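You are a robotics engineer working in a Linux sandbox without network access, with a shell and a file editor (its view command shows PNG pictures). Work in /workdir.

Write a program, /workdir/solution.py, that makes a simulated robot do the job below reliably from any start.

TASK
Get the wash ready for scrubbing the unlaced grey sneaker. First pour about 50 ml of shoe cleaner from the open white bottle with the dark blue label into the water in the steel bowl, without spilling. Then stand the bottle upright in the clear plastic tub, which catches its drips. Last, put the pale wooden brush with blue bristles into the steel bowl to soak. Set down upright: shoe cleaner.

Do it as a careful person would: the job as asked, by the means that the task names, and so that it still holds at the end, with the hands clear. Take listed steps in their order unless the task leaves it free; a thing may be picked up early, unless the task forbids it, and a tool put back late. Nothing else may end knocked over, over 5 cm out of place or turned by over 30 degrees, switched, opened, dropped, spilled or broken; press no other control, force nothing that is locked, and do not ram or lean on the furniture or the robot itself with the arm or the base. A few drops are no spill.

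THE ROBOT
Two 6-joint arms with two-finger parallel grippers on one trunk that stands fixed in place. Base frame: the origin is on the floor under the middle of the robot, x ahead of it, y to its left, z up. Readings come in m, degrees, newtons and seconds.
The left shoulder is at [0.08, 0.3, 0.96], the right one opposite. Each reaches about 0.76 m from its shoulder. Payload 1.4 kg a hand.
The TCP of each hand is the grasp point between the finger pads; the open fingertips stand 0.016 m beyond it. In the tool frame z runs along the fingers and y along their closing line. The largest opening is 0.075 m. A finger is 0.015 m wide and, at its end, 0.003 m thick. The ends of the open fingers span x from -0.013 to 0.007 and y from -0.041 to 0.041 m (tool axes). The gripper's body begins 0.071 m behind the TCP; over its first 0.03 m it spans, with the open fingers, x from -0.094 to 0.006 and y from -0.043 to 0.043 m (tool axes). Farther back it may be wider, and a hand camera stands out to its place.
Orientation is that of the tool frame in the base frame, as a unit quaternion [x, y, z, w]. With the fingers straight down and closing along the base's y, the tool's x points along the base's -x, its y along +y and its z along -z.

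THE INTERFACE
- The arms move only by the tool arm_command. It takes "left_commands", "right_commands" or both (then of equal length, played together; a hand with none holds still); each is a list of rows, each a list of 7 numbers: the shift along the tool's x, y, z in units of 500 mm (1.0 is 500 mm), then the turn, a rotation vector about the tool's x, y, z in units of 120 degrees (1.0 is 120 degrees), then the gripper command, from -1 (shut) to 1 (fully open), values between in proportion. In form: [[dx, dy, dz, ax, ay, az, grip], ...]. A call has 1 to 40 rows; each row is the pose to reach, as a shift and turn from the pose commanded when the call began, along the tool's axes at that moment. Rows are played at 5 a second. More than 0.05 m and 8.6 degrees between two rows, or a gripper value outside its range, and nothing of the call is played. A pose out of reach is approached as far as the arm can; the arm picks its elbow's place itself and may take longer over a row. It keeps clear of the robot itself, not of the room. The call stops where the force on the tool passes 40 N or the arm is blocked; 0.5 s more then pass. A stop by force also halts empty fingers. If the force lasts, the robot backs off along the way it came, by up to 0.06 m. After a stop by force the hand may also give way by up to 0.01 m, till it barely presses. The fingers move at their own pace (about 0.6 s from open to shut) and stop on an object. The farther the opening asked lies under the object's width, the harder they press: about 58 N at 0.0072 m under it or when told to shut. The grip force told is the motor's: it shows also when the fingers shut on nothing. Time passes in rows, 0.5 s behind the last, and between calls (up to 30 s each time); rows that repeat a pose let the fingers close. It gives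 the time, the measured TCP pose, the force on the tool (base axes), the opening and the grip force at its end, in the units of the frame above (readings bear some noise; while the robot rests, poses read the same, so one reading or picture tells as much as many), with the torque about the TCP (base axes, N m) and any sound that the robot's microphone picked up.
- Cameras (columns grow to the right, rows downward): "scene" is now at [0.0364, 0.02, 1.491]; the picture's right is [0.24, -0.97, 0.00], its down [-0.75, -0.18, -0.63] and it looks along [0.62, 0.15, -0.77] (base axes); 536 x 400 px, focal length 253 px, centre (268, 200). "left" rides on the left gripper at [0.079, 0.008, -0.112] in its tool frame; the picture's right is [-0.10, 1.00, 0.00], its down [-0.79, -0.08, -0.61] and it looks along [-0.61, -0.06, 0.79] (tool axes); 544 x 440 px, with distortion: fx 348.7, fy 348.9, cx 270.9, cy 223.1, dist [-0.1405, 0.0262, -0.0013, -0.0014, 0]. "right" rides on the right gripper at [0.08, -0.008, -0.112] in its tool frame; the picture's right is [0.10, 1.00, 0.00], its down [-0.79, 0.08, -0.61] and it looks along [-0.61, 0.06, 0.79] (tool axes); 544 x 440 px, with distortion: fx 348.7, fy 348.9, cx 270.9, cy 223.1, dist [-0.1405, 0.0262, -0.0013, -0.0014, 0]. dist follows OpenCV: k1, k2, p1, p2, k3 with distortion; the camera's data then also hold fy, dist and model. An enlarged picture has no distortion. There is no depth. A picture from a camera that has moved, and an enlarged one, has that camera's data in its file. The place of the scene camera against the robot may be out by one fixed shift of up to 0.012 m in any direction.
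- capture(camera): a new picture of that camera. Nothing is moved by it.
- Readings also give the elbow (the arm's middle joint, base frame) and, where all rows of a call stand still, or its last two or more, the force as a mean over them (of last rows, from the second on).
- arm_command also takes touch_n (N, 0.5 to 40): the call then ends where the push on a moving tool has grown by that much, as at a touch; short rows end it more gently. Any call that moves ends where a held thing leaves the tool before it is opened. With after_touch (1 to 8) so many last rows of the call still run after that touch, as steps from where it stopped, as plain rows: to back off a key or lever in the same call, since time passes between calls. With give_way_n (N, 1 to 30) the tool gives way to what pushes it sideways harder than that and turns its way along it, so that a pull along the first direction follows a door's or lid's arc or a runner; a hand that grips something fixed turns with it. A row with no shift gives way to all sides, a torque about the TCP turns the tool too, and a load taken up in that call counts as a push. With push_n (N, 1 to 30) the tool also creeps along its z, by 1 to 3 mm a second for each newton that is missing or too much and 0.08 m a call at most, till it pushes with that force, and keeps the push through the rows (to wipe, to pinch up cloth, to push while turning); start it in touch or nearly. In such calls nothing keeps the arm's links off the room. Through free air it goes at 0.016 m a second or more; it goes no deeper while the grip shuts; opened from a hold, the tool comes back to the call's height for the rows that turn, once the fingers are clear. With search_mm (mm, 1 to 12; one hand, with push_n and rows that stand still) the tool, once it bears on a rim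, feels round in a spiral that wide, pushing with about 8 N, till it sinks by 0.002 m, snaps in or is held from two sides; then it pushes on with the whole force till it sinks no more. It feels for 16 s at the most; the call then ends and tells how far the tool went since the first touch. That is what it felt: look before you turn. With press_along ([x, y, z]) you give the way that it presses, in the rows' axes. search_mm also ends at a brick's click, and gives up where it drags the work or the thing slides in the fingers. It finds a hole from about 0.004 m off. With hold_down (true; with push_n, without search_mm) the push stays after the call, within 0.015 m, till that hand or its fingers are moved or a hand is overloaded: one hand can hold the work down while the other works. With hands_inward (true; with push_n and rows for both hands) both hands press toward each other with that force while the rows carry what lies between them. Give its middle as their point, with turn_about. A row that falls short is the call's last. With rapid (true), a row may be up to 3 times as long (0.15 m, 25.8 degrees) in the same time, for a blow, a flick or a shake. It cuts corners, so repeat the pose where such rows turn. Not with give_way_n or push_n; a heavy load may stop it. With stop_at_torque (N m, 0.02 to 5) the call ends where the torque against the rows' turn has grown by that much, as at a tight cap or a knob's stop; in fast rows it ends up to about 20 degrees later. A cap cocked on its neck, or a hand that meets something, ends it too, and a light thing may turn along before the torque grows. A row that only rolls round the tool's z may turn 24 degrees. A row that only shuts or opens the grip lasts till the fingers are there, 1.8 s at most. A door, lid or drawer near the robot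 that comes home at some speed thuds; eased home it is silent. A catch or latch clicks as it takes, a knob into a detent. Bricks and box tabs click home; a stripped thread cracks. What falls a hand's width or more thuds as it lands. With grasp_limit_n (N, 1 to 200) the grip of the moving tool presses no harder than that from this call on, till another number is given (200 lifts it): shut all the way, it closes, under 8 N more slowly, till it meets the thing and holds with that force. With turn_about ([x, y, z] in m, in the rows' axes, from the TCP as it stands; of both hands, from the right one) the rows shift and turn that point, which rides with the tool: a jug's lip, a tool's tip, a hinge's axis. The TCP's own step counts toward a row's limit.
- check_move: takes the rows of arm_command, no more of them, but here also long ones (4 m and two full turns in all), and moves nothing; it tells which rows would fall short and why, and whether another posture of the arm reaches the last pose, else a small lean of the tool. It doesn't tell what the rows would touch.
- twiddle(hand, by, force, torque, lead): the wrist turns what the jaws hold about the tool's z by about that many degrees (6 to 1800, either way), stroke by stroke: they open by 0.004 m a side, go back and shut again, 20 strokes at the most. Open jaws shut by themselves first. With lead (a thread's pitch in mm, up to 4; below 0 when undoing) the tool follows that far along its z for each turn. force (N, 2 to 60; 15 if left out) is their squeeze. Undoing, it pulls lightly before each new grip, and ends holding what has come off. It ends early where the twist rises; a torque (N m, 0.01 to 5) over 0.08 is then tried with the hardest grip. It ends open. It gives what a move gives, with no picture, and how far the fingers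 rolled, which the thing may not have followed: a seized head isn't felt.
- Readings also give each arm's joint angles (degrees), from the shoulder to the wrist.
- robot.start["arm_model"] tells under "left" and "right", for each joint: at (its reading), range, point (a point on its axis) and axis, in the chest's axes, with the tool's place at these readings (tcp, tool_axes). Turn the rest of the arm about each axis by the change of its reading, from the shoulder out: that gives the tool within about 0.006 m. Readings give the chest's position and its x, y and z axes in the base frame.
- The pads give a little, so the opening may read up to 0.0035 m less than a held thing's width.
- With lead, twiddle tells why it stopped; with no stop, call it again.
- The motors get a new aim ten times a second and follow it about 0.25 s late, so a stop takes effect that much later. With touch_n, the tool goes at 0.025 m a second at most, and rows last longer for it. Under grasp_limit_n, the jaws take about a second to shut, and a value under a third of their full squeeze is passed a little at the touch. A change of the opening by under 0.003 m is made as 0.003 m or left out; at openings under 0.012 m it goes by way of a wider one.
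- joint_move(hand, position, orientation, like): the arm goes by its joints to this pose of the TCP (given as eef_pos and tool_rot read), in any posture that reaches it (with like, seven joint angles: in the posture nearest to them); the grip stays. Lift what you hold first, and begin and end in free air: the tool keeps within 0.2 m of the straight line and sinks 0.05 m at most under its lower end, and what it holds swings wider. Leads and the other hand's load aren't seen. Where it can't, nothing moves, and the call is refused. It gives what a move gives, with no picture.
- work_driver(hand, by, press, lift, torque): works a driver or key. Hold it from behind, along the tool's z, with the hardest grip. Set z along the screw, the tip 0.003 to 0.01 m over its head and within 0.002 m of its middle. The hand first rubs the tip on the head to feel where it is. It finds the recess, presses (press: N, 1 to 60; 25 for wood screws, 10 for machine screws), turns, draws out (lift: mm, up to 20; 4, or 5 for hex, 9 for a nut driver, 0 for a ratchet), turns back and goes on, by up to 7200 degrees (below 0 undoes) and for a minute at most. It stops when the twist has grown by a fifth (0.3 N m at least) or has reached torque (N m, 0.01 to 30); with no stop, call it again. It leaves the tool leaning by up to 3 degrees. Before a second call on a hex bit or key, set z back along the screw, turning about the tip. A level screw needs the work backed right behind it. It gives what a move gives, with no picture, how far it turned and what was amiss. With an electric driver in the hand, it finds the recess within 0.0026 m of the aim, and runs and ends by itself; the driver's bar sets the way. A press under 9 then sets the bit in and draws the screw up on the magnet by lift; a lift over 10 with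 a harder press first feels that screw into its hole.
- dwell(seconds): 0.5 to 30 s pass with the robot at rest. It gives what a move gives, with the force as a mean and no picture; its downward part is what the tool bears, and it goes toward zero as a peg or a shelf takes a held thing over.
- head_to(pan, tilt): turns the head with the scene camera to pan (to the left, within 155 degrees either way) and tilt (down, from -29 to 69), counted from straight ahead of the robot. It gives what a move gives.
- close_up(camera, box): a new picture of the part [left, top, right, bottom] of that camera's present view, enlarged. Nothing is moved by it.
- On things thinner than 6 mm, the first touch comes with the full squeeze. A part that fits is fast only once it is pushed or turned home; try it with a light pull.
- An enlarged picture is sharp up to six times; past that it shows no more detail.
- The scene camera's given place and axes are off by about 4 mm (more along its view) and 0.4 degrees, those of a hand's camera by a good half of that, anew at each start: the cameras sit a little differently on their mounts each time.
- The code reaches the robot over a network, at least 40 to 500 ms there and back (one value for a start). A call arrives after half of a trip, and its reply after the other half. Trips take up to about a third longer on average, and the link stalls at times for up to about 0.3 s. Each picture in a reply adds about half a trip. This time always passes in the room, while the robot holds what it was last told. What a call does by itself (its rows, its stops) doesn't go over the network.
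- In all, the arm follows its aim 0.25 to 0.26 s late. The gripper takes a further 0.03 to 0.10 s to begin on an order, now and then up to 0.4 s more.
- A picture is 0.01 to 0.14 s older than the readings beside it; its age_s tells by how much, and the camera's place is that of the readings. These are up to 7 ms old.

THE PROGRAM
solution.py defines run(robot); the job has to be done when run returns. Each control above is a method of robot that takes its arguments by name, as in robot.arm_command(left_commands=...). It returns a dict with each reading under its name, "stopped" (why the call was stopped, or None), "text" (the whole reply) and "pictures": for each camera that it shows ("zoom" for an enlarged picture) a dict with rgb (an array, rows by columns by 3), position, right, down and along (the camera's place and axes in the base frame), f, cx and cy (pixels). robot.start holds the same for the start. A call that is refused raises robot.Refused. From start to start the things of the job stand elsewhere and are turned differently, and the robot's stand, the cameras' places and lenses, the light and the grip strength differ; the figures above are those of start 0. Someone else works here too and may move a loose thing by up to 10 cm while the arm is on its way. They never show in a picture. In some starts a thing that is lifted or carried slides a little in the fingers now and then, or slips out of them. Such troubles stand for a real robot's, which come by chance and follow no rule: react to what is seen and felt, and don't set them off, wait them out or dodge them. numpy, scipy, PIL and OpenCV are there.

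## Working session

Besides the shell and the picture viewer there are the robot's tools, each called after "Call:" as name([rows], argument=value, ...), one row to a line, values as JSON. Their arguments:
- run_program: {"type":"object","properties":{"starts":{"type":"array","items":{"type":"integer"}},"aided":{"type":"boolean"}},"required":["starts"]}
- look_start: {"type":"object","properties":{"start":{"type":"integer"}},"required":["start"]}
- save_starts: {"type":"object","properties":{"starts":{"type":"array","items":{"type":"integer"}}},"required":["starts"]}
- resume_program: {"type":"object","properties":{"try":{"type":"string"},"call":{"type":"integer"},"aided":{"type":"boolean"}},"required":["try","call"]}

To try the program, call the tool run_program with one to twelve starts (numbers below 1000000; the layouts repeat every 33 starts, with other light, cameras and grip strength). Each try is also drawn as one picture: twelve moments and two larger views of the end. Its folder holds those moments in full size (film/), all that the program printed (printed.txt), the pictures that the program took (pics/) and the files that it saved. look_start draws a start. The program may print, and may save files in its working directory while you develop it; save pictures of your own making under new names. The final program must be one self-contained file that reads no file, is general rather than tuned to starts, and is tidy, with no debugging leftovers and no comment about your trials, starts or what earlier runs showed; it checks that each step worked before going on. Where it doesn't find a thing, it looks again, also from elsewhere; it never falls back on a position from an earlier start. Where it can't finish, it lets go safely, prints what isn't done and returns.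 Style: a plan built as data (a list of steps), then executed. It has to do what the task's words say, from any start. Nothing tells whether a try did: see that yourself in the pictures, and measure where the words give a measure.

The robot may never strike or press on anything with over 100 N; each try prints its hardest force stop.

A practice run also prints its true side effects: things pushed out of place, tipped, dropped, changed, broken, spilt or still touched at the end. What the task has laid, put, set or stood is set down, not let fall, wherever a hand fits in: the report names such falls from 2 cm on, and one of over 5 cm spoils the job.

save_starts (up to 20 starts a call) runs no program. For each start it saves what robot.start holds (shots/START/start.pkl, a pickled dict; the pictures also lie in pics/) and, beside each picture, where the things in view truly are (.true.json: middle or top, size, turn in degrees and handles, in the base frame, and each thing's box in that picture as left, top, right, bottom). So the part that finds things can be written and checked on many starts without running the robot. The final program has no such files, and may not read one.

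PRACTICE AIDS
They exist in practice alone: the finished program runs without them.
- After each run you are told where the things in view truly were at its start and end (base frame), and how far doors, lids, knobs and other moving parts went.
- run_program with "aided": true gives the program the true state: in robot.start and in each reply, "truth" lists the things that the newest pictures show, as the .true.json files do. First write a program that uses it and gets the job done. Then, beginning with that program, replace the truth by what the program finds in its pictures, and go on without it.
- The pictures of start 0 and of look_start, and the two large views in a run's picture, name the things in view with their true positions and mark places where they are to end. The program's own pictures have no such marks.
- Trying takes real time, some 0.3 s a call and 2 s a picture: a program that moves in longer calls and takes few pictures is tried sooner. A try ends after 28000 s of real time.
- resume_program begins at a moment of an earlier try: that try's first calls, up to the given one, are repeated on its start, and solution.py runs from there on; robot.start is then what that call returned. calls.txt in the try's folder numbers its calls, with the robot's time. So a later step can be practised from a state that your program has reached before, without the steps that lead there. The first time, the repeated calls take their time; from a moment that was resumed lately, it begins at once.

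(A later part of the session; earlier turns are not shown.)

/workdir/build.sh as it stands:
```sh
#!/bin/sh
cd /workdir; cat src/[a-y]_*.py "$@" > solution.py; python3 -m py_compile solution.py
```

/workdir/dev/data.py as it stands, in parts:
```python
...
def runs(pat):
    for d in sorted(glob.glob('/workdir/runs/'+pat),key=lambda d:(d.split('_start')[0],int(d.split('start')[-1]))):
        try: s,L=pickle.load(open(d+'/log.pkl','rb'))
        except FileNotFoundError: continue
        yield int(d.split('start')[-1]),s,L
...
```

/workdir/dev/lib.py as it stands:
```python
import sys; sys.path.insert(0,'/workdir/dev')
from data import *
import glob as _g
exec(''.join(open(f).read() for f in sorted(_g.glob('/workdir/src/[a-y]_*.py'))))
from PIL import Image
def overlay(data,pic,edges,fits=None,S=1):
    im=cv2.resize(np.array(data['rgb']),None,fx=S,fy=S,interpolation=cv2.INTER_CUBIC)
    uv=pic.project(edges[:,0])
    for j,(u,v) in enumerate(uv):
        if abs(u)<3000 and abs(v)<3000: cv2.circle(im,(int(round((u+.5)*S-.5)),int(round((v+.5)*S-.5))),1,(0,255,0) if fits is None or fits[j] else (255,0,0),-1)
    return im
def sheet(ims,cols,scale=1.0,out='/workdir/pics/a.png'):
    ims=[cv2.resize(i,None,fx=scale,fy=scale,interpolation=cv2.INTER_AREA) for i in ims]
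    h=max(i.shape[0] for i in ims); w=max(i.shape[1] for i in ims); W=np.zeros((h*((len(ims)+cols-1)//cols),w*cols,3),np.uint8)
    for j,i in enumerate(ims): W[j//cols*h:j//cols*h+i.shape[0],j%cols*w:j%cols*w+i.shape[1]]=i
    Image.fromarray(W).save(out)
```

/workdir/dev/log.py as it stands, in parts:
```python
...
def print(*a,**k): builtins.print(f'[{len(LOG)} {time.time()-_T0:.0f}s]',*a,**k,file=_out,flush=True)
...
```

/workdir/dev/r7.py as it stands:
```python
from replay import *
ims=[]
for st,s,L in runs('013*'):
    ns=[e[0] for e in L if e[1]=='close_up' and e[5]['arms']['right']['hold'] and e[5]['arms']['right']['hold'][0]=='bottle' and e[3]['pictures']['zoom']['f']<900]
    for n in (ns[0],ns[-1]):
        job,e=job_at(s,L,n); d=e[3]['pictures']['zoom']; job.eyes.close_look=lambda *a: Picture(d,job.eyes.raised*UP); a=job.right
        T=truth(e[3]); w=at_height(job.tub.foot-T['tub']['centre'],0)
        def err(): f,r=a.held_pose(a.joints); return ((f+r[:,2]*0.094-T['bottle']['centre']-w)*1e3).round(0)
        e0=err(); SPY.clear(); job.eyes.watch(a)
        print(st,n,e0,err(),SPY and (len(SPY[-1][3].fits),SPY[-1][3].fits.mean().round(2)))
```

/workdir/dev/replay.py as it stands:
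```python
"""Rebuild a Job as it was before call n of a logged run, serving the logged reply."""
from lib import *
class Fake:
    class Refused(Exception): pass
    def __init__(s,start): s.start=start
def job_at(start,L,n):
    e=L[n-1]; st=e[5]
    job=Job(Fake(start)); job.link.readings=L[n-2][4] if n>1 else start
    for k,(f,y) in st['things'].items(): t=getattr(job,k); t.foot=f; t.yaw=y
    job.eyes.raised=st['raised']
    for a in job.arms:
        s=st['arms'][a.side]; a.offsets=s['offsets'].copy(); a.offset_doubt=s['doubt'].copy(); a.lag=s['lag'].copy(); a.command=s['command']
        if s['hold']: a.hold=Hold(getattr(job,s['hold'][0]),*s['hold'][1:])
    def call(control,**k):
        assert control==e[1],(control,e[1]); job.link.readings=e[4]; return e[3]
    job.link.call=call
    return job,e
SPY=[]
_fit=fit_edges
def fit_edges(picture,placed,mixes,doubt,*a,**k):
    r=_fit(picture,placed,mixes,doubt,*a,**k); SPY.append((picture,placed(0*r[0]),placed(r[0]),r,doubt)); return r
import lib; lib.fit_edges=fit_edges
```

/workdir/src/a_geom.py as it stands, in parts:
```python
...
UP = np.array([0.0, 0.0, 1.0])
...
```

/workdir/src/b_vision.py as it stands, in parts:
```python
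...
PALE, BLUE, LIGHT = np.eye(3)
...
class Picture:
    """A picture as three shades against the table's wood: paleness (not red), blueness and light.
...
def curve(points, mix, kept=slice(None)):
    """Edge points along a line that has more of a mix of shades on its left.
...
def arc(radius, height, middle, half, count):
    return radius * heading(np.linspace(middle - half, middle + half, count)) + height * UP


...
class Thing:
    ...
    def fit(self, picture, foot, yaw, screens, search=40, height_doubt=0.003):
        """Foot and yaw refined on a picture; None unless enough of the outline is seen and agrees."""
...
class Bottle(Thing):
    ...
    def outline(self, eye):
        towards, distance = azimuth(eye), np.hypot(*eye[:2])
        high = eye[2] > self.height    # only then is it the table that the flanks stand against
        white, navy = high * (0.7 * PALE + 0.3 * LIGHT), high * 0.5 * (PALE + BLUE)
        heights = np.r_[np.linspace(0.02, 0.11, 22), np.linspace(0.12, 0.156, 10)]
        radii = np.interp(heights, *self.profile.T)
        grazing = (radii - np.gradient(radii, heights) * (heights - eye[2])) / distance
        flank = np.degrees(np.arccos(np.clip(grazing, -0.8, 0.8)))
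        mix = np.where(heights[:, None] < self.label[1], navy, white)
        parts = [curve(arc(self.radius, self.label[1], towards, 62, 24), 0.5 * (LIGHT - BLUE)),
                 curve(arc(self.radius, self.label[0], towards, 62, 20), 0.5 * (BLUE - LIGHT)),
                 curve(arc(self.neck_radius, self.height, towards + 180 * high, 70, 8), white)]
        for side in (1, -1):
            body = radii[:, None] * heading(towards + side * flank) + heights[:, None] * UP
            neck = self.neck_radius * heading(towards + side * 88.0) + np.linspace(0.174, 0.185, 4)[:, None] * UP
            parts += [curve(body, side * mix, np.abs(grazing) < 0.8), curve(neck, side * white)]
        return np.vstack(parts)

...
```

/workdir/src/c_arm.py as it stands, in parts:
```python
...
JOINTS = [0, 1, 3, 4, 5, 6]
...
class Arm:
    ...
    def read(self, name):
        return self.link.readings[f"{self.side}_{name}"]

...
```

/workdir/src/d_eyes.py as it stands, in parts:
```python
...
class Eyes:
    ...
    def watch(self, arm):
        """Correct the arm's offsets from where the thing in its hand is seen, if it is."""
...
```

```bash
cd /workdir && python3 - <<'E'
import re
s=open('src/b_vision.py').read()
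s=s.replace("""                 curve(arc(self.radius, self.label[0], towards, 62, 20), 0.5 * (BLUE - LIGHT)),
""","""                 curve(arc(self.radius, self.label[0], towards, 62, 14), 0.5 * (BLUE - LIGHT)),
                 curve(arc(self.radius - 0.001, 0.004, towards, 62, 18), white),
""")
open('src/b_vision.py','w').write(s)
E
cat > dev/r7v.py <<'E'
from replay import *
ims=[]
for st,s,L in runs('013*'):
    if st not in (0,5,20): continue
    ns=[e[0] for e in L if e[1]=='close_up' and e[5]['arms']['right']['hold'] and e[5]['arms']['right']['hold'][0]=='bottle' and e[3]['pictures']['zoom']['f']<900]
    for n in (ns[0],ns[-1]):
        job,e=job_at(s,L,n); d=e[3]['pictures']['zoom']; job.eyes.close_look=lambda *a: Picture(d,job.eyes.raised*UP); a=job.right
        SPY.clear(); job.eyes.watch(a); pic,e0,e1,fit,_=SPY[-1]
        ims.append(overlay(d,pic,e1,fit.fits)[100:380,130:410])
sheet(ims,3,1.3)
E
cd dev && python3 r7.py && python3 r7v.py
```

```text
0 42 [ 7. -3.  1.] [ 5. -1. -2.] (58, np.float64(0.59))
0 97 [ 7. -5. -2.] [ 6. -1. -3.] (60, np.float64(0.6))
1 63 [-2.  2.  1.] [-1.  2.  3.] (57, np.float64(0.79))
1 118 [ 3.  3. -3.] [ 4.  0. -0.] (62, np.float64(0.81))
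4 58 [ 1.  2. -2.] [ 1.  3. -1.] (54, np.float64(0.8))
4 107 [-2. -2. -5.] [-0.  1.  0.] (56, np.float64(0.64))
5 31 [-2. -2. -2.] [-2. -1.  1.] (55, np.float64(0.73))
5 81 [-2. -1. -4.] [ 1.  0. -0.] (60, np.float64(0.8))
6 33 [ 2. -1. -2.] [ 1.  1. -1.] (59, np.float64(0.8))
6 78 [ 3. -1.  2.] [3. 0. 2.] (62, np.float64(0.61))
7 51 [-2. -2. -3.] [-1.  0. -0.] (65, np.float64(0.8))
7 98 [-3. -2. -2.] [-2. -1.  1.] (68, np.float64(0.56))
8 34 [ 1. -2. -0.] [ 0. -0.  0.] (59, np.float64(0.78))
8 92 [ 2. -1. -1.] [ 1.  0. -3.] (63, np.float64(0.63))
9 35 [ 1. -3. -0.] [-1. -0.  1.] (58, np.float64(0.84))
9 88 [-0. -2. -5.] [ 3.  0. -0.] (65, np.float64(0.75))
12 46 [-1. -1. -2.] [1. 0. 3.] (60, np.float64(0.92))
12 103 [ 2.  2. -3.] [3. 0. 0.] (60, np.float64(0.73))
14 45 [2. 0. 0.] [ 1.  2. -1.] (55, np.float64(0.75))
14 94 [ 3.  0. -3.] [ 3.  1. -2.] (58, np.float64(0.74))
20 31 [-1.  1. -2.] [0. 1. 0.] (55, np.float64(0.8))
20 84 [-6. -7. -7.] [ 0.  0. -0.] (59, np.float64(0.86))
31 70 [3. 0. 0.] [ 2.  1. -0.] (64, np.float64(0.78))
31 119 [ 3. -1.  1.] [4. 2. 2.] (60, np.float64(0.65))
```

View /workdir/pics/a.png

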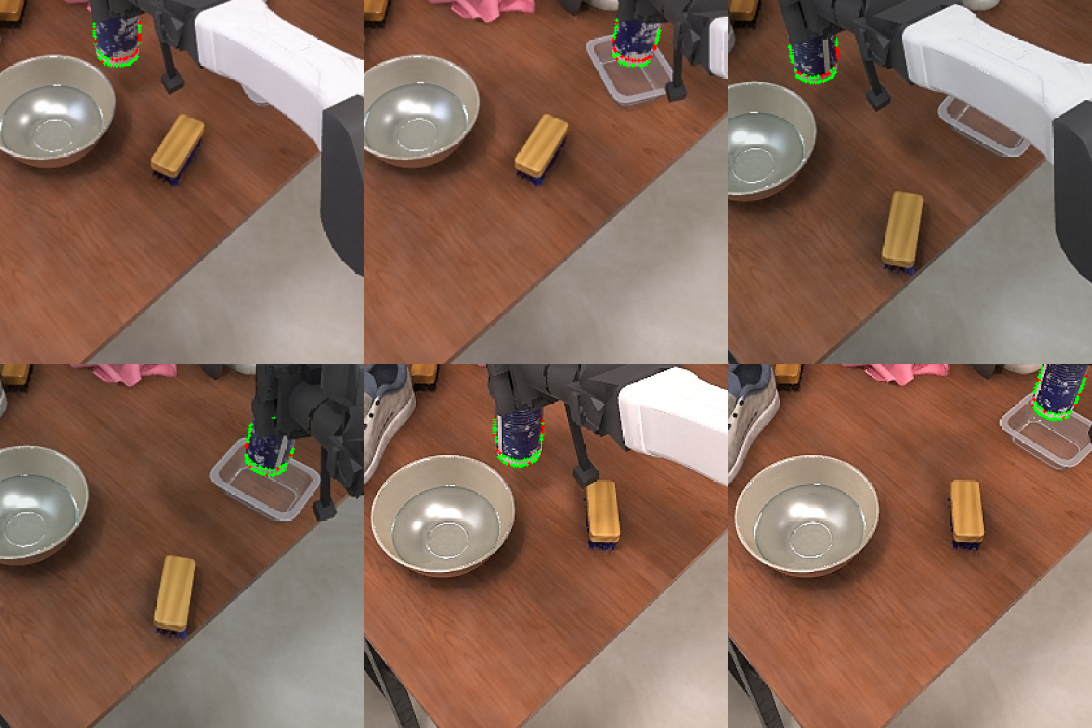

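```bash
cd /workdir && ./build.sh dev/log.py
```

```text
(no output)
```

Call:
run_program(starts=[1,4,20], aided=true)

```text
start 1: the program ran to its end; ended at 399 s after 157 calls; force stops 8, the hardest at 40 N; side effects: none; picture: runs/015_start1/film.png
truly, at the start (base frame, m): shoe cleaner bottle middle [0.795, 0.111, 0.844], turned 151.0 degrees; steel bowl middle [0.574, 0.187, 0.793], turned -125.0 degrees; plastic tub middle [0.723, -0.182, 0.77], turned -118.0 degrees; wooden block brush middle [0.514, 0.037, 0.772], turned 138.0 degrees; shoelace middle [0.571, 0.479, 0.752]; unlaced sneaker middle [0.754, 0.35, 0.814], turned 157.0 degrees
truly, at the end (base frame, m): shoe cleaner bottle middle [0.795, 0.111, 0.844], turned 151.0 degrees; steel bowl middle [0.576, 0.186, 0.793], turned -125.0 degrees; plastic tub middle [0.723, -0.182, 0.77], turned -118.0 degrees; wooden block brush middle [0.514, 0.037, 0.772], turned 138.0 degrees; shoelace middle [0.571, 0.479, 0.752]

start 4: the program ran to its end; ended at 498 s after 227 calls; force stops 0; side effects: none; picture: runs/015_start4/film.png
truly, at the start (base frame, m): shoe cleaner bottle middle [0.765, 0.048, 0.844], turned -128.0 degrees; steel bowl middle [0.566, 0.136, 0.793], turned 132.0 degrees; plastic tub middle [0.688, -0.163, 0.77], turned 160.0 degrees; wooden block brush middle [0.443, -0.043, 0.772], turned 113.0 degrees; shoelace middle [0.536, 0.443, 0.752]; unlaced sneaker middle [0.719, 0.314, 0.814], turned 157.0 degrees
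truly, at the end (base frame, m): shoe cleaner bottle middle [0.689, -0.164, 0.848], turned -167.0 degrees; steel bowl middle [0.566, 0.136, 0.793], turned 132.0 degrees; plastic tub middle [0.688, -0.163, 0.77], turned 159.0 degrees; wooden block brush middle [0.573, 0.137, 0.801], turned 160.0 degrees; shoelace middle [0.536, 0.443, 0.752]

start 20: the program ran to its end; ended at 287 s after 132 calls; force stops 0; side effects: none; picture: runs/015_start20/film.png
truly, at the start (base frame, m): shoe cleaner bottle middle [0.675, -0.013, 0.844], turned 22.0 degrees; steel bowl middle [0.498, 0.117, 0.793], turned -145.0 degrees; plastic tub middle [0.708, -0.241, 0.77], turned -131.0 degrees; wooden block brush middle [0.544, -0.1, 0.772], turned 2.0 degrees; shoelace middle [0.501, 0.408, 0.752]; unlaced sneaker middle [0.684, 0.279, 0.814], turned 157.0 degrees
truly, at the end (base frame, m): shoe cleaner bottle middle [0.711, -0.241, 0.848], turned 18.0 degrees; steel bowl middle [0.498, 0.117, 0.793], turned -145.0 degrees; plastic tub middle [0.708, -0.241, 0.77], turned -131.0 degrees; wooden block brush middle [0.502, 0.113, 0.801], turned -22.0 degrees; shoelace middle [0.501, 0.408, 0.752]
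```

```bash
cd /workdir; head -80 runs/015_start1/notes.txt | cut -c1-260
```

```text
[11 15s] survey changed [('shoe cleaner bottle', array([0.7794, 0.1093, 0.75  ])), ('steel bowl', array([0.5637, 0.1861, 0.75  ])), ('plastic tub', array([ 0.7105, -0.1832,  0.75  ])), ('brush', array([0.5023, 0.0366, 0.75  ]))]
[13 24s] sight True right shoe cleaner bottle offs [ 0.8 -0.7 -0.1 -0.7  0.8 -3.1] [-12.  -3.  -2.] tcp-foot [-242. -129.  228.]
[14 30s] == done measure
[16 38s] sight True left shoe cleaner bottle offs [-0.5  1.   0.9  2.3 -2.4  1.3] [-2.  7.  1.] tcp-foot [-194.   55.  203.]
[17 45s] == done measure
[20 58s]  move left err [0. 0. 2.] rot [-0.2 -0.4  0.1] 
[21 60s] sight True left shoe cleaner bottle offs [-0.5  0.8  0.7  2.4 -2.4  1.2] [-1.  6.  1.] tcp-foot [-60.  17. 199.]
[22 63s]  move left err [-0.  0.  0.] rot [-0.1  0.  -0.1] 
[23 67s]  move left err [ 1. -1. 17.] rot [-0.4 -1.5 -0.1] 
[24 70s] sight False left shoe cleaner bottle offs [-0.5  0.8  0.7  2.4 -2.4  1.2] [-1.  6.  1.] tcp-foot [  4.  -2. 194.]
[25 74s] STOP stopped in row 6 (left hand): the force on the tool passed its limit at 40 N (the readings are from after the stop); the commanded pose is now the measured one
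[25 74s] move raised the left arm was stopped: stopped in row 6 (left hand): the force on the tool passed its limit at 40 N (the readings are from after the stop); the commanded pose is now the measured one
[25 74s] take raised the left arm was stopped: stopped in row 6 (left hand): the force on the tool passed its limit at 40 N (the readings are from after the stop); the commanded pose is now the measured one
[25 74s] shift raised the left arm was stopped: stopped in row 6 (left hand): the force on the tool passed its limit at 40 N (the readings are from after the stop); the commanded pose is now the measured one
[25 74s] Trouble while trying to bring the bottle within reach: the left arm was stopped: stopped in row 6 (left hand): the force on the tool passed its limit at 40 N (the readings are from after the stop); the commanded pose is now the measured one.
[27 81s]  move left err [ 6. -2. -1.] rot [-0.1 -0.1  0. ] 
[32 100s]  move left err [-1.  0. -2.] rot [0.1 0.1 0.1] 
[33 102s] sight True left shoe cleaner bottle offs [-0.5  0.8  0.6  2.5 -2.4  1.2] [-0.  6.  1.] tcp-foot [-61.  16. 193.]
[34 110s]  move left err [ -2.   1. -13.] rot [ 0.4  1.4 -0.1] 
[35 112s] sight True left shoe cleaner bottle offs [-0.3  1.2  0.4  2.5 -2.4  1.3] [-1.  7.  1.] tcp-foot [ -1.  -3. 161.]
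[36 115s] STOP stopped in row 5 (left hand): the force on the tool passed its limit at 40 N (the readings are from after the stop); the commanded pose is now the measured one
[36 115s] move raised the left arm was stopped: stopped in row 5 (left hand): the force on the tool passed its limit at 40 N (the readings are from after the stop); the commanded pose is now the measured one
[36 115s] take raised the left arm was stopped: stopped in row 5 (left hand): the force on the tool passed its limit at 40 N (the readings are from after the stop); the commanded pose is now the measured one
[36 115s] shift raised the left arm was stopped: stopped in row 5 (left hand): the force on the tool passed its limit at 40 N (the readings are from after the stop); the commanded pose is now the measured one
[36 115s] Trouble while trying to bring the bottle within reach: the left arm was stopped: stopped in row 5 (left hand): the force on the tool passed its limit at 40 N (the readings are from after the stop); the commanded pose is now the measured one.
[38 121s]  move left err [ 6. -2. 17.] rot [-0.5 -2.  -0. ] 
[43 142s]  move left err [-1. -0. -1.] rot [-0.  0. -0.] 
[44 144s] sight True left shoe cleaner bottle offs [-0.4  1.2  0.2  2.2 -2.1  1.3] [-2.  7.  2.] tcp-foot [-61.  20. 196.]
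[45 147s]  move left err [-0. -1. -1.] rot [ 0.1  0.  -0.1] 
[46 151s]  move left err [ 3. -1. 28.] rot [-0.8 -3.   0.1] 
[47 153s] sight False left shoe cleaner bottle offs [-0.4  1.2  0.2  2.2 -2.1  1.3] [-2.  7.  2.] tcp-foot [  7.  -2. 205.]
[48 159s]  move left err [-10.   4. -41.] rot [1.5 5.3 0.2] 
[49 162s]  move left err [ -4.   1. -15.] rot [ 0.5  1.9 -0. ] 
[50 165s] STOP stopped in row 6 (left hand): the force on the tool passed its limit at 40 N (the readings are from after the stop); the commanded pose is now the measured one
[50 165s] move raised the left arm was stopped: stopped in row 6 (left hand): the force on the tool passed its limit at 40 N (the readings are from after the stop); the commanded pose is now the measured one
[50 165s] take raised the left arm was stopped: stopped in row 6 (left hand): the force on the tool passed its limit at 40 N (the readings are from after the stop); the commanded pose is now the measured one
[50 165s] shift raised the left arm was stopped: stopped in row 6 (left hand): the force on the tool passed its limit at 40 N (the readings are from after the stop); the commanded pose is now the measured one
[50 165s] Trouble while trying to bring the bottle within reach: the left arm was stopped: stopped in row 6 (left hand): the force on the tool passed its limit at 40 N (the readings are from after the stop); the commanded pose is now the measured one.
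[52 173s]  move left err [11. -4. 20.] rot [-0.9 -3.  -0.1] 
[57 195s]  move left err [2. 0. 6.] rot [-0.4 -0.7 -0. ] 
[58 197s] sight True left shoe cleaner bottle offs [-0.4  1.2  0.2  2.2 -2.1  1.3] [-2.  7.  2.] tcp-foot [-60.  16. 201.]
[59 200s]  move left err [-1.  0. -1.] rot [-0.   0.3 -0.1] 
[60 203s]  move left err [-0. -1. 12.] rot [-0.4 -0.9 -0.1] 
[61 206s] sight False left shoe cleaner bottle offs [-0.4  1.2  0.2  2.2 -2.1  1.3] [-2.  7.  2.] tcp-foot [  3.  -1. 189.]
[62 211s]  move left err [ -4.   1. -19.] rot [ 0.6  2.5 -0.1] 
[63 212s] STOP stopped in row 5 (left hand): the force on the tool passed its limit at 40 N (the readings are from after the stop); the commanded pose is now the measured one
[63 212s] move raised the left arm was stopped: stopped in row 5 (left hand): the force on the tool passed its limit at 40 N (the readings are from after the stop); the commanded pose is now the measured one
[63 212s] take raised the left arm was stopped: stopped in row 5 (left hand): the force on the tool passed its limit at 40 N (the readings are from after the stop); the commanded pose is now the measured one
[63 212s] shift raised the left arm was stopped: stopped in row 5 (left hand): the force on the tool passed its limit at 40 N (the readings are from after the stop); the commanded pose is now the measured one
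[63 212s] Trouble while trying to bring the bottle within reach: the left arm was stopped: stopped in row 5 (left hand): the force on the tool passed its limit at 40 N (the readings are from after the stop); the commanded pose is now the measured one.
[65 219s]  move left err [ 5. -1.  1.] rot [ 0.1 -0.1  0.2] 
[70 240s]  move left err [ 2. -0.  5.] rot [-0.3 -0.6 -0. ] 
[71 242s] sight True left shoe cleaner bottle offs [-0.4  1.2  0.3  2.3 -2.1  1.3] [-2.  7.  2.] tcp-foot [-60.  17. 197.]
[72 246s]  move left err [ -3.   1. -10.] rot [0.3 1.  0.2] 
[73 249s]  move left err [ 1. -0.  3.] rot [-0.1 -0.2  0.2] 
[74 253s] STOP stopped in row 12 (left hand): the arm was blocked; the commanded pose is now the measured one
[74 253s] move raised the left arm was stopped: stopped in row 12 (left hand): the arm was blocked; the commanded pose is now the measured one
[74 253s] take raised the left arm was stopped: stopped in row 12 (left hand): the arm was blocked; the commanded pose is now the measured one
[74 253s] shift raised the left arm was stopped: stopped in row 12 (left hand): the arm was blocked; the commanded pose is now the measured one
[74 253s] Trouble while trying to bring the bottle within reach: the left arm was stopped: stopped in row 12 (left hand): the arm was blocked; the commanded pose is now the measured one.
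[76 259s]  move left err [ 1. -1.  5.] rot [-0.1 -0.6  0.1] 
[81 281s]  move left err [-0. -0. -3.] rot [-0.2  0.1 -0.1] 
[82 283s] sight True left shoe cleaner bottle offs [-0.4  1.2  0.2  2.3 -2.1  1.3] [-2.  7.  2.] tcp-foot [-63.  16. 192.]
[83 287s]  move left err [ 2. -0. 24.] rot [-0.7 -2.5  0.1] 
[84 290s] sight False left shoe cleaner bottle offs [-0.4  1.2  0.2  2.3 -2.1  1.3] [-2.  7.  2.] tcp-foot [  6.  -1. 201.]
[85 295s]  move left err [ -9.   3. -34.] rot [1.2 4.3 0.1] 
[86 298s] STOP stopped in row 8 (left hand): the force on the tool passed its limit at 40 N (the readings are from after the stop); the commanded pose is now the measured one
[86 298s] move raised the left arm was stopped: stopped in row 8 (left hand): the force on the tool passed its limit at 40 N (the readings are from after the stop); the commanded pose is now the measured one
[86 298s] take raised the left arm was stopped: stopped in row 8 (left hand): the force on the tool passed its limit at 40 N (the readings are from after the stop); the commanded pose is now the measured one
[86 298s] shift raised the left arm was stopped: stopped in row 8 (left hand): the force on the tool passed its limit at 40 N (the readings are from after the stop); the commanded pose is now the measured one
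[86 298s] Trouble while trying to bring the bottle within reach: the left arm was stopped: stopped in row 8 (left hand): the force on the tool passed its limit at 40 N (the readings are from after the stop); the commanded pose is now the measured one.
[88 304s]  move left err [10. -2. 13.] rot [-0.5 -1.6 -0.1] 
[93 325s]  move left err [ 3. -1.  3.] rot [-0.1 -0.5 -0. ] 
[94 327s] sight True left shoe cleaner bottle offs [-0.4  1.2  0.2  2.2 -2.2  1.4] [-2.  7.  2.] tcp-foot [-59.  15. 197.]
[95 330s]  move left err [ -2.  -0. -10.] rot [ 0.2  0.9 -0.1] 
[96 333s]  move left err [ 0. -1.  1.] rot [ 0.  -0.1 -0.1] 
[97 336s]  move left err [-0.  0.  8.] rot [-0.1 -0.5 -0.1] 
[98 339s] sight False left shoe cleaner bottle offs [-0.4  1.2  0.2  2.2 -2.2  1.4] [-2.  7.  2.] tcp-foot [  3.  -1. 185.]
[99 344s]  move left err [-1.  1. -7.] rot [ 0.2  0.6 -0.1] 
[100 346s]  move left err [-2.  1. -4.] rot [ 0.2  0.6 -0.1] 
```

```bash
cd /workdir && cat runs/015_start20/notes.txt | cut -c1-220
```

```text
[11 19s] survey changed [('shoe cleaner bottle', array([ 0.6849, -0.0173,  0.75  ])), ('steel bowl', array([0.5113, 0.1137, 0.75  ])), ('plastic tub', array([ 0.7183, -0.2449,  0.75  ])), ('brush', array([ 0.5567, -0.104
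[13 25s] sight True right shoe cleaner bottle offs [-0.5  1.9  0.6  2.   0.8 -3.6] [14. -2.  2.] tcp-foot [-136.  -80.  199.]
[14 31s] == done measure
[16 40s] sight True left shoe cleaner bottle offs [ 0.   1.   0.   0.9  1.  -1.4] [14. -7.  2.] tcp-foot [-129.   71.  209.]
[17 48s] == done measure
[17 48s] == done shift
[23 64s]  move right err [-1.  0.  1.] rot [ 0.1 -0.  -0.1] 
[24 67s] sight True right shoe cleaner bottle offs [-0.5  2.   0.2  2.8  0.8 -3.9] [17.  0.  1.] tcp-foot [-60. -12. 133.]
[25 70s]  move right err [-0.  1. -7.] rot [-0.4  0.6  0.1] 
[26 72s]  move right err [1. 0. 0.] rot [ 0.  -0.1 -0. ] 
[27 76s]  move right err [ 1. -1.  5.] rot [ 0.3 -0.3 -0.1] 
[28 79s] sight True right shoe cleaner bottle offs [-0.6  1.6  0.3  3.2  0.7 -4.1] [20.  2.  1.] tcp-foot [  5.  -0. 116.]
[29 83s]  move right err [-1. -0. -3.] rot [-0.3  0.3  0.1] 
[30 86s]  grip right 0.0 0.0604 51.9
[31 90s]  move right err [ 2. -0.  3.] rot [ 0.4 -0.8 -0.1] bottle foot [96.7  0.3 40.6] pitch 22.3 w 0.0604 load 1.88 tilt 0.4 true tilt 1 est-true [-1. -2. -0.]
[31 90s] == done take
[32 92s] held bottle foot [97.   1.3 39. ] pitch 22.3 w 0.0604 load 1.88 tilt 0.4 true tilt 1 est-true [-3. -2. -1.]
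[33 94s] watch bottle foot [97.   1.3 39. ] pitch 22.3 w 0.0604 load 1.88 tilt 0.8 true tilt 1 est-true [-2. -0.  3.]
[34 104s]  move right err [-1. -1. -1.] rot [-0.2  0.1 -0.1] bottle foot [97.   1.3 39. ] pitch 22.3 w 0.0597 load 1.91 tilt 0.2 true tilt 1 est-true [2. 4. 5.]
[39 114s] held bottle foot [96.5  1.  39.5] pitch 23.6 w 0.0597 load 1.91 tilt 1.2 true tilt 1 est-true [0. 3. 5.]
[40 116s] watch bottle foot [96.5  1.  39.5] pitch 23.6 w 0.0597 load 1.91 tilt 0.8 true tilt 1 est-true [-0.  0.  2.]
[41 127s]  move right err [-1. -0. -3.] rot [-0.4  0.9 -0.1] bottle foot [96.5  1.  39.5] pitch 23.6 w 0.0597 load 2.24 tilt 48.8 true tilt 49 est-true [-7. -1.  2.]
[48 151s] dip 55.0 -0.0
[50 161s] dip 60.0 -0.1
[52 171s] dip 65.0 -0.3
[54 181s] dip 70.0 -0.1
[56 191s] dip 75.0 0.1
[58 201s] dip 80.0 0.3
[60 219s] dip 85.0 -0.1
[62 264s] dip 90.0 1.3
[68 326s] dip 95.0 20.3
[74 376s] dip 95.5 34.3
[80 425s] dip 96.3 49.3
[82 451s]  move right err [2. 3. 6.] rot [ 0.7 -1.1  0.2] bottle foot [96.5  1.  39.5] pitch 23.6 w 0.0593 load 2.25 tilt 1.3 true tilt 3 est-true [ 4. -1.  6.]
[82 451s] == done pour
[83 453s] held bottle foot [104.9   2.   33.3] pitch 19.8 w 0.0593 load 2.25 tilt 2.5 true tilt 3 est-true [ 2. -2.  1.]
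[84 456s] watch bottle foot [104.9   2.   33.3] pitch 19.8 w 0.0593 load 2.25 tilt 2.6 true tilt 3 est-true [ 1. -0.  1.]
[85 470s]  move right err [ 2. -0.  7.] rot [ 0.  -0.8  0. ] bottle foot [104.9   2.   33.3] pitch 19.8 w 0.0593 load 2.24 tilt 0.8 true tilt 1 est-true [-5. -5. -3.]
[87 475s] held bottle foot [106.5   2.7  32.4] pitch 19.7 w 0.0593 load 2.24 tilt 0.6 true tilt 1 est-true [-6. -5. -4.]
[88 477s] watch bottle foot [106.5   2.7  32.4] pitch 19.7 w 0.0593 load 2.24 tilt 1.3 true tilt 1 est-true [-1.  0.  2.]
[89 481s]  move right err [ 1. -0.  1.] rot [ 0.1 -0.6 -0.2] bottle foot [106.5   2.7  32.4] pitch 19.7 w 0.0593 load 2.21 tilt 0.6 true tilt 0 est-true [-1.  2.  3.]
[90 488s]  move right err [0. 0. 3.] rot [ 0.2 -0.5  0.1] bottle foot [106.5   2.7  32.4] pitch 19.7 w 0.0593 load 2.21 tilt 0.5 true tilt 0 est-true [-2.  1.  2.]
[91 494s]  unload err [2. 1. 9.] rot [ 0.2 -0.8  0.1] bottle foot [106.5   2.7  32.4] pitch 19.7 w 0.0593 load 0.00 tilt 0.8 true tilt 0 est-true [-0.  2.  4.]
[92 497s]  grip right 0.075 0.0749 0.0
[93 501s]  move right err [-2. -1. -6.] rot [-0.2  1.1  0. ] 
[95 510s] == done stand_in_tub
[95 510s] == done shift
[101 523s] survey changed [('shoe cleaner bottle', array([ 0.7283, -0.2478,  0.75  ]))]
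[101 523s] take raised the shoe cleaner bottle has been moved
[101 523s] Trouble while trying to take the brush: the shoe cleaner bottle has been moved.
[103 531s] == done shift
[109 545s]  move left err [-1. -1.  2.] rot [-0.2 -0.1  0.3] 
[110 548s] sight True left brush offs [-0.5  0.8  0.3  1.3  0.5 -1.9] [ 15. -10.   3.] tcp-foot [-50.   0.  83.]
[111 552s]  move left err [-1.  1. -5.] rot [ 0.2  0.3 -0. ] 
[112 554s]  move left err [ 0. -0. -1.] rot [ 0.1  0.2 -0. ] 
[113 557s]  move left err [ 2. -2.  6.] rot [-0.5 -0.5 -0. ] 
[114 559s] sight True left brush offs [-0.5  0.9  0.3  1.5  0.5 -1.9] [ 15. -10.   3.] tcp-foot [ 1. -2. 40.]
[115 562s]  move left err [ 1. -0.  2.] rot [-0.1 -0.2 -0. ] 
[116 565s]  grip left 0.0 0.0403 51.6
[117 569s]  move left err [-1.  1. -6.] rot [ 0.4  0.3 -0.1] brush foot [25.2 -0.1 23.4] pitch 40.1 w 0.0403 load 0.45 tilt 0.5 true tilt 4 est-true [ 1. -3.  3.]
[117 569s] == done take
[118 571s] held brush foot [28.1  1.7 25.6] pitch 43.8 w 0.0403 load 0.45 tilt 3.4 true tilt 4 est-true [-1. -1. -0.]
[119 572s] watch brush foot [28.1  1.7 25.6] pitch 43.8 w 0.0403 load 0.45 tilt 3.4 true tilt 4 est-true [-1. -1. -0.]
[120 581s]  move left err [-1.  2. -0.] rot [-0.   0.2  0.2] brush foot [28.1  1.7 25.6] pitch 43.8 w 0.0403 load 0.50 tilt 0.2 true tilt 0 est-true [ 1.  1. -3.]
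[122 584s] held brush foot [28.7  1.6 25.4] pitch 44.0 w 0.0403 load 0.50 tilt 0.2 true tilt 0 est-true [ 0.  1. -3.]
[123 586s] watch brush foot [28.7  1.6 25.4] pitch 44.0 w 0.0403 load 0.50 tilt 0.3 true tilt 0 est-true [ 3. -0. -1.]
[124 597s]  move left err [ 2. -2.  4.] rot [-0.1 -0.4 -0.1] brush foot [28.7  1.6 25.4] pitch 44.0 w 0.0403 load 0.50 tilt 0.5 true tilt 0 est-true [ 0. -0. -1.]
[124 602s] TRUTH moved brush [0.503, 0.116, 0.805] [0.502, 0.113, 0.801] -22.0 68
[125 602s]  grip left 0.075 0.0749 0.1
[126 606s]  move left err [0. 0. 0.] rot [ 0.1 -0.1 -0. ] 
[131 619s] survey changed [('brush', None)]
[132 620s] == done soak
[132 620s] Done: about 49 ml poured, the bottle is in the tub, the brush is in the bowl.
```

```bash
cd /workdir/dev && cat > r9.py <<'E'
from replay import *
import sys
_,s,L=next(runs(sys.argv[1])); side=sys.argv[2]
for e in L[int(sys.argv[3])-1:int(sys.argv[4])]:
    r=e[4]; a=e[5]['arms'][side]
    nxt=L[e[0]][5]['arms'][side] if e[0]<len(L) else a
    print(e[0],e[1],'cmd',np.degrees(nxt['command']).round(1),'read',np.array(r[side+'_joint angles'])[JOINTS],'F',r[side+'_force'],'pos',np.round(r[side+'_eef_pos'],3),'STOP' if e[3].get('stopped') else '')
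E
python3 r9.py 015_start1 left 18 50; echo; python3 r9.py 013_start1 left 17 30; grep -n "left" ../runs/013_start1/notes.txt | head -14 | cut -c1-200
```

```text
18 arm_command cmd [ 16.1  33.9  84.2 -18.6  93.1  -1. ] read [ 16.   33.8  84.1 -18.3  93.1  -1. ] F [-1.7, 1.2, -2.6] pos [0.679 0.132 1.035] 
19 close_up cmd [ 16.1  33.9  84.2 -18.6  93.1  -1. ] read [ 16.   33.8  84.1 -18.3  93.1  -1. ] F [-1.7, 1.2, -2.6] pos [0.679 0.132 1.035] 
20 arm_command cmd [ 16.1  49.6  71.8 -21.8  93.   -1. ] read [ 16.   49.4  72.  -22.   93.1  -1. ] F [0.4, 0.1, 0.0] pos [0.726 0.118 0.972] 
21 capture cmd [ 16.1  49.6  71.8 -21.8  93.   -1. ] read [ 16.   49.4  72.  -22.   93.1  -1. ] F [0.4, 0.1, 0.0] pos [0.726 0.118 0.972] 
22 arm_command cmd [ 16.1  49.6  72.2 -21.8  93.   -1.1] read [ 16.   49.5  72.3 -21.7  92.9  -1. ] F [-3.7, 1.2, -1.0] pos [0.725 0.119 0.968] 
23 arm_command cmd [16.1 75.8 25.2 -1.  92.9 -1.1] read [16.  74.1 26.  -1.6 92.9 -1.1] F [-12.7, 3.7, 1.4] pos [0.79 0.1  0.97] 
24 capture cmd [16.1 75.8 25.2 -1.  92.9 -1.1] read [16.  74.1 26.  -1.6 92.9 -1.1] F [-12.7, 3.7, 1.4] pos [0.79 0.1  0.97] 
25 arm_command cmd [16.1 79.8 25.8  0.9 92.9 -1.1] read [16.  78.9 26.2  0.7 92.9 -1.1] F [13.8, -3.2, -2.2] pos [0.784 0.102 0.898] STOP
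26 joint_move cmd [16.1 79.8 25.8  0.9 92.9 -1.1] read [16.1 78.7 25.6  0.8 92.9 -1.1] F [-11.8, 4.7, 2.5] pos [0.785 0.101 0.904] 
27 arm_command cmd [ 16.3  37.3  84.4 -15.9  93.   -1. ] read [ 16.3  37.9  82.7 -15.6  93.1  -1. ] F [4.0, -0.5, 1.9] pos [0.681 0.128 0.991] 
28 arm_command cmd [-21.3   7.3  98.1  69.4  92.4  -0.1] read [-21.1   7.   98.4  69.6  92.4  -0.1] F [-3.3, -2.1, -3.1] pos [0.32  0.408 0.972] 
29 close_up cmd [-21.3   7.3  98.1  69.4  92.4  -0.1] read [-21.1   7.   98.4  69.6  92.4  -0.1] F [-3.3, -2.1, -3.1] pos [0.32  0.408 0.972] 
30 arm_command cmd [ 16.1  34.2  84.8 -18.6  93.1  -1.1] read [ 16.1  34.5  84.6 -18.5  93.3  -1.2] F [8.1, -1.6, -0.6] pos [0.678 0.132 1.024] 
31 close_up cmd [ 16.1  34.2  84.8 -18.6  93.1  -1.1] read [ 16.1  34.5  84.6 -18.5  93.3  -1.2] F [8.1, -1.6, -0.6] pos [0.678 0.132 1.024] 
32 arm_command cmd [ 16.   49.5  72.5 -21.8  93.   -1.1] read [ 16.1  49.5  72.6 -21.9  93.2  -1.1] F [-2.0, 0.6, -0.1] pos [0.725 0.119 0.966] 
33 capture cmd [ 16.   49.5  72.5 -21.8  93.   -1.1] read [ 16.1  49.5  72.6 -21.9  93.2  -1.1] F [-2.0, 0.6, -0.1] pos [0.725 0.119 0.966] 
34 arm_command cmd [16.  74.6 27.6 -2.1 92.9 -1. ] read [15.9 74.9 28.6 -1.9 92.8 -1.1] F [-1.7, 1.1, 0.4] pos [0.787 0.102 0.939] 
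35 capture cmd [16.  74.6 27.6 -2.1 92.9 -1. ] read [15.9 74.9 28.6 -1.9 92.8 -1.1] F [-1.7, 1.1, 0.4] pos [0.787 0.102 0.939] 
36 arm_command cmd [15.7 77.3 25.3  0.6 92.8 -1.3] read [15.7 77.5 25.7  0.7 92.9 -1.3] F [9.4, -1.9, -2.3] pos [0.787 0.106 0.919] STOP
37 joint_move cmd [15.7 77.3 25.3  0.6 92.8 -1.3] read [15.7 77.1 26.4  0.8 92.9 -1.2] F [-7.5, 0.7, -1.9] pos [0.786 0.106 0.919] 
38 arm_command cmd [ 15.8  35.   84.3 -15.7  92.9  -1.1] read [ 15.9  35.1  82.6 -15.5  93.1  -1.2] F [5.2, -1.3, 0.9] pos [0.68  0.134 1.021] 
39 arm_command cmd [-21.4   6.8  98.3  69.1  92.3  -0. ] read [-21.6   6.6  98.5  69.2  92.2  -0.1] F [-4.5, -2.3, -1.1] pos [0.32  0.41  0.973] 
40 close_up cmd [-21.4   6.8  98.3  69.1  92.3  -0. ] read [-21.6   6.6  98.5  69.2  92.2  -0.1] F [-4.5, -2.3, -1.1] pos [0.32  0.41  0.973] 
41 arm_command cmd [ 15.9  33.7  84.9 -18.6  93.1  -1.1] read [ 15.8  33.7  84.4 -18.5  92.9  -1.1] F [5.0, -1.2, 0.3] pos [0.679 0.135 1.034] 
42 close_up cmd [ 15.9  33.7  84.9 -18.6  93.1  -1.1] read [ 15.8  33.7  84.4 -18.5  92.9  -1.1] F [5.0, -1.2, 0.3] pos [0.679 0.135 1.034] 
43 arm_command cmd [ 15.8  49.3  72.6 -21.8  93.   -1.1] read [ 15.8  49.2  72.6 -21.9  93.   -1.1] F [1.8, 0.0, -0.8] pos [0.725 0.122 0.97 ] 
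44 capture cmd [ 15.8  49.3  72.6 -21.8  93.   -1.1] read [ 15.8  49.2  72.6 -21.9  93.   -1.1] F [1.8, 0.0, -0.8] pos [0.725 0.122 0.97 ] 
45 arm_command cmd [ 16.1  49.5  72.6 -21.5  92.9  -1.1] read [ 16.2  49.5  72.4 -21.5  93.   -1.2] F [7.3, -1.4, 0.8] pos [0.724 0.117 0.967] 
46 arm_command cmd [16.  76.3 24.1  0.1 92.8 -1.1] read [16.  75.  23.  -0.8 92.9 -1.1] F [-12.2, 3.1, 2.0] pos [0.792 0.1   0.98 ] 
47 capture cmd [16.  76.3 24.1  0.1 92.8 -1.1] read [16.  75.  23.  -0.8 92.9 -1.1] F [-12.2, 3.1, 2.0] pos [0.792 0.1   0.98 ] 
48 arm_command cmd [16.  77.  24.6  0.5 92.8 -1.1] read [15.9 76.6 27.9  1.3 92.9 -1.1] F [1.2, -0.8, -0.3] pos [0.782 0.104 0.91 ] 
49 arm_command cmd [16.  76.8 22.7 -0.1 92.8 -1.1] read [16.  75.8 26.7 -0.2 92.8 -1.1] F [-11.1, 3.9, -0.1] pos [0.787 0.101 0.936] 
50 arm_command cmd [15.8 78.9 24.6  1.1 92.8 -1.1] read [15.8 78.1 27.2  1.1 92.8 -1.1] F [12.1, -3.9, -0.4] pos [0.782 0.104 0.897] STOP

17 arm_command cmd [-21.3   7.2  97.1  69.4  92.6  -0.2] read [-21.4   7.4  97.3  69.6  92.8  -0.6] F [-0.6, -0.7, 0.3] pos [0.324 0.413 0.974] 
18 arm_command cmd [ 16.1  34.   84.1 -18.5  93.2  -1.1] read [ 16.1  34.   83.6 -18.1  93.4  -1. ] F [-0.8, -0.1, 0.2] pos [0.68  0.132 1.036] 
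19 close_up cmd [ 16.1  34.   84.1 -18.5  93.2  -1.1] read [ 16.1  34.   83.6 -18.1  93.4  -1. ] F [-0.8, -0.1, 0.2] pos [0.68  0.132 1.036] 
20 arm_command cmd [ 16.1  49.7  72.1 -21.9  93.1  -1.1] read [ 16.   49.4  72.1 -21.8  93.2  -1. ] F [-1.0, -0.5, 0.2] pos [0.726 0.12  0.97 ] 
21 capture cmd [ 16.1  49.7  72.1 -21.9  93.1  -1.1] read [ 16.   49.4  72.1 -21.8  93.2  -1. ] F [-1.0, -0.5, 0.2] pos [0.726 0.12  0.97 ] 
22 arm_command cmd [ 16.2  49.3  73.  -22.4  93.3  -1.1] read [ 16.1  49.5  73.3 -22.5  93.3  -1. ] F [-3.9, 1.8, -0.4] pos [0.723 0.12  0.964] 
23 arm_command cmd [ 16.2  49.2  72.9 -22.3  93.3  -1.1] read [ 16.2  49.5  72.9 -22.4  93.2  -1.1] F [-2.6, 0.1, -0.3] pos [0.724 0.118 0.966] 
24 arm_command cmd [16.1 74.1 28.3 -2.6 93.2 -1.1] read [16.1 73.3 31.  -3.2 93.3 -1.1] F [-11.5, 3.9, -1.5] pos [0.785 0.101 0.944] 
25 arm_command cmd [16.1 74.5 27.2 -2.4 93.2 -1.1] read [16.1 74.9 27.6 -2.3 93.3 -1.1] F [13.1, -2.6, -1.9] pos [0.789 0.101 0.949] 
26 arm_command cmd [16.1 74.5 27.2 -2.4 93.2 -1.1] read [16.1 74.2 28.8 -3.1 93.3 -1. ] F [-3.0, 1.6, -1.2] pos [0.788 0.1   0.952] 
27 arm_command cmd [16.1 71.2 25.5 -3.  93.2 -1.1] read [16.1 71.2 26.4 -3.1 93.3 -1.1] F [-6.9, 1.5, -0.6] pos [0.79  0.101 1.01 ] STOP
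28 joint_move cmd [16.1 71.2 25.5 -3.  93.2 -1.1] read [16.1 70.8 25.3 -2.9 93.3 -1.1] F [-11.7, 3.9, -0.7] pos [0.79  0.1   1.022] 
29 arm_command cmd [16.1 71.2 25.5 -3.  93.2 -1.1] read [16.1 71.8 25.8 -3.2 93.3 -1.1] F [8.0, -2.0, -0.8] pos [0.79  0.1   1.008] 
30 arm_command cmd [ 16.3  30.9  83.5 -20.9  93.4  -1.1] read [ 16.3  31.1  83.6 -21.   93.5  -1.1] F [-1.0, 1.3, -0.6] pos [0.678 0.13  1.079] 
4:[16 47s] sight left shoe cleaner bottle offs [-0.5  0.7  0.8  2.3 -2.6  1.3] [-1.  7.  2.] tcp-foot [-192.   54.  199.]
6:[20 64s]  move left err [0. 0. 4.] rot [-0.3 -0.4  0. ] 
7:[21 67s] sight left shoe cleaner bottle offs [-0.7  0.8  0.7  2.6 -2.7  1.2] [1. 6. 1.] tcp-foot [-61.  17. 197.]
8:[22 69s]  move left err [-1.  1. -5.] rot [0.  0.4 0. ] 
9:[23 71s]  move left err [ 0. -1. -2.] rot [ 0.   0.  -0.2] 
10:[24 75s]  move left err [-3.  1. -8.] rot [ 0.3  1.1 -0. ] 
11:[25 76s]  move left err [ 0. -0. -3.] rot [ 0.1  0.2 -0. ] 
12:[26 80s]  grip left 0.0 0.0245 52.5
13:[27 92s] STOP stopped in row 8 (left hand): the held thing left the tool; the commanded pose is now the measured one
14:[27 92s] move raised the left arm was stopped: stopped in row 8 (left hand): the held thing left the tool; the commanded pose is now the measured one
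15:[27 92s] take raised the left arm was stopped: stopped in row 8 (left hand): the held thing left the tool; the commanded pose is now the measured one
16:[27 92s] shift raised the left arm was stopped: stopped in row 8 (left hand): the held thing left the tool; the commanded pose is now the measured one
17:[27 92s] Trouble while trying to bring the bottle within reach: the left arm was stopped: stopped in row 8 (left hand): the held thing left the tool; the commanded pose is now the measured one.
18:[29 108s]  grip left 0.075 0.0749 0.1
```

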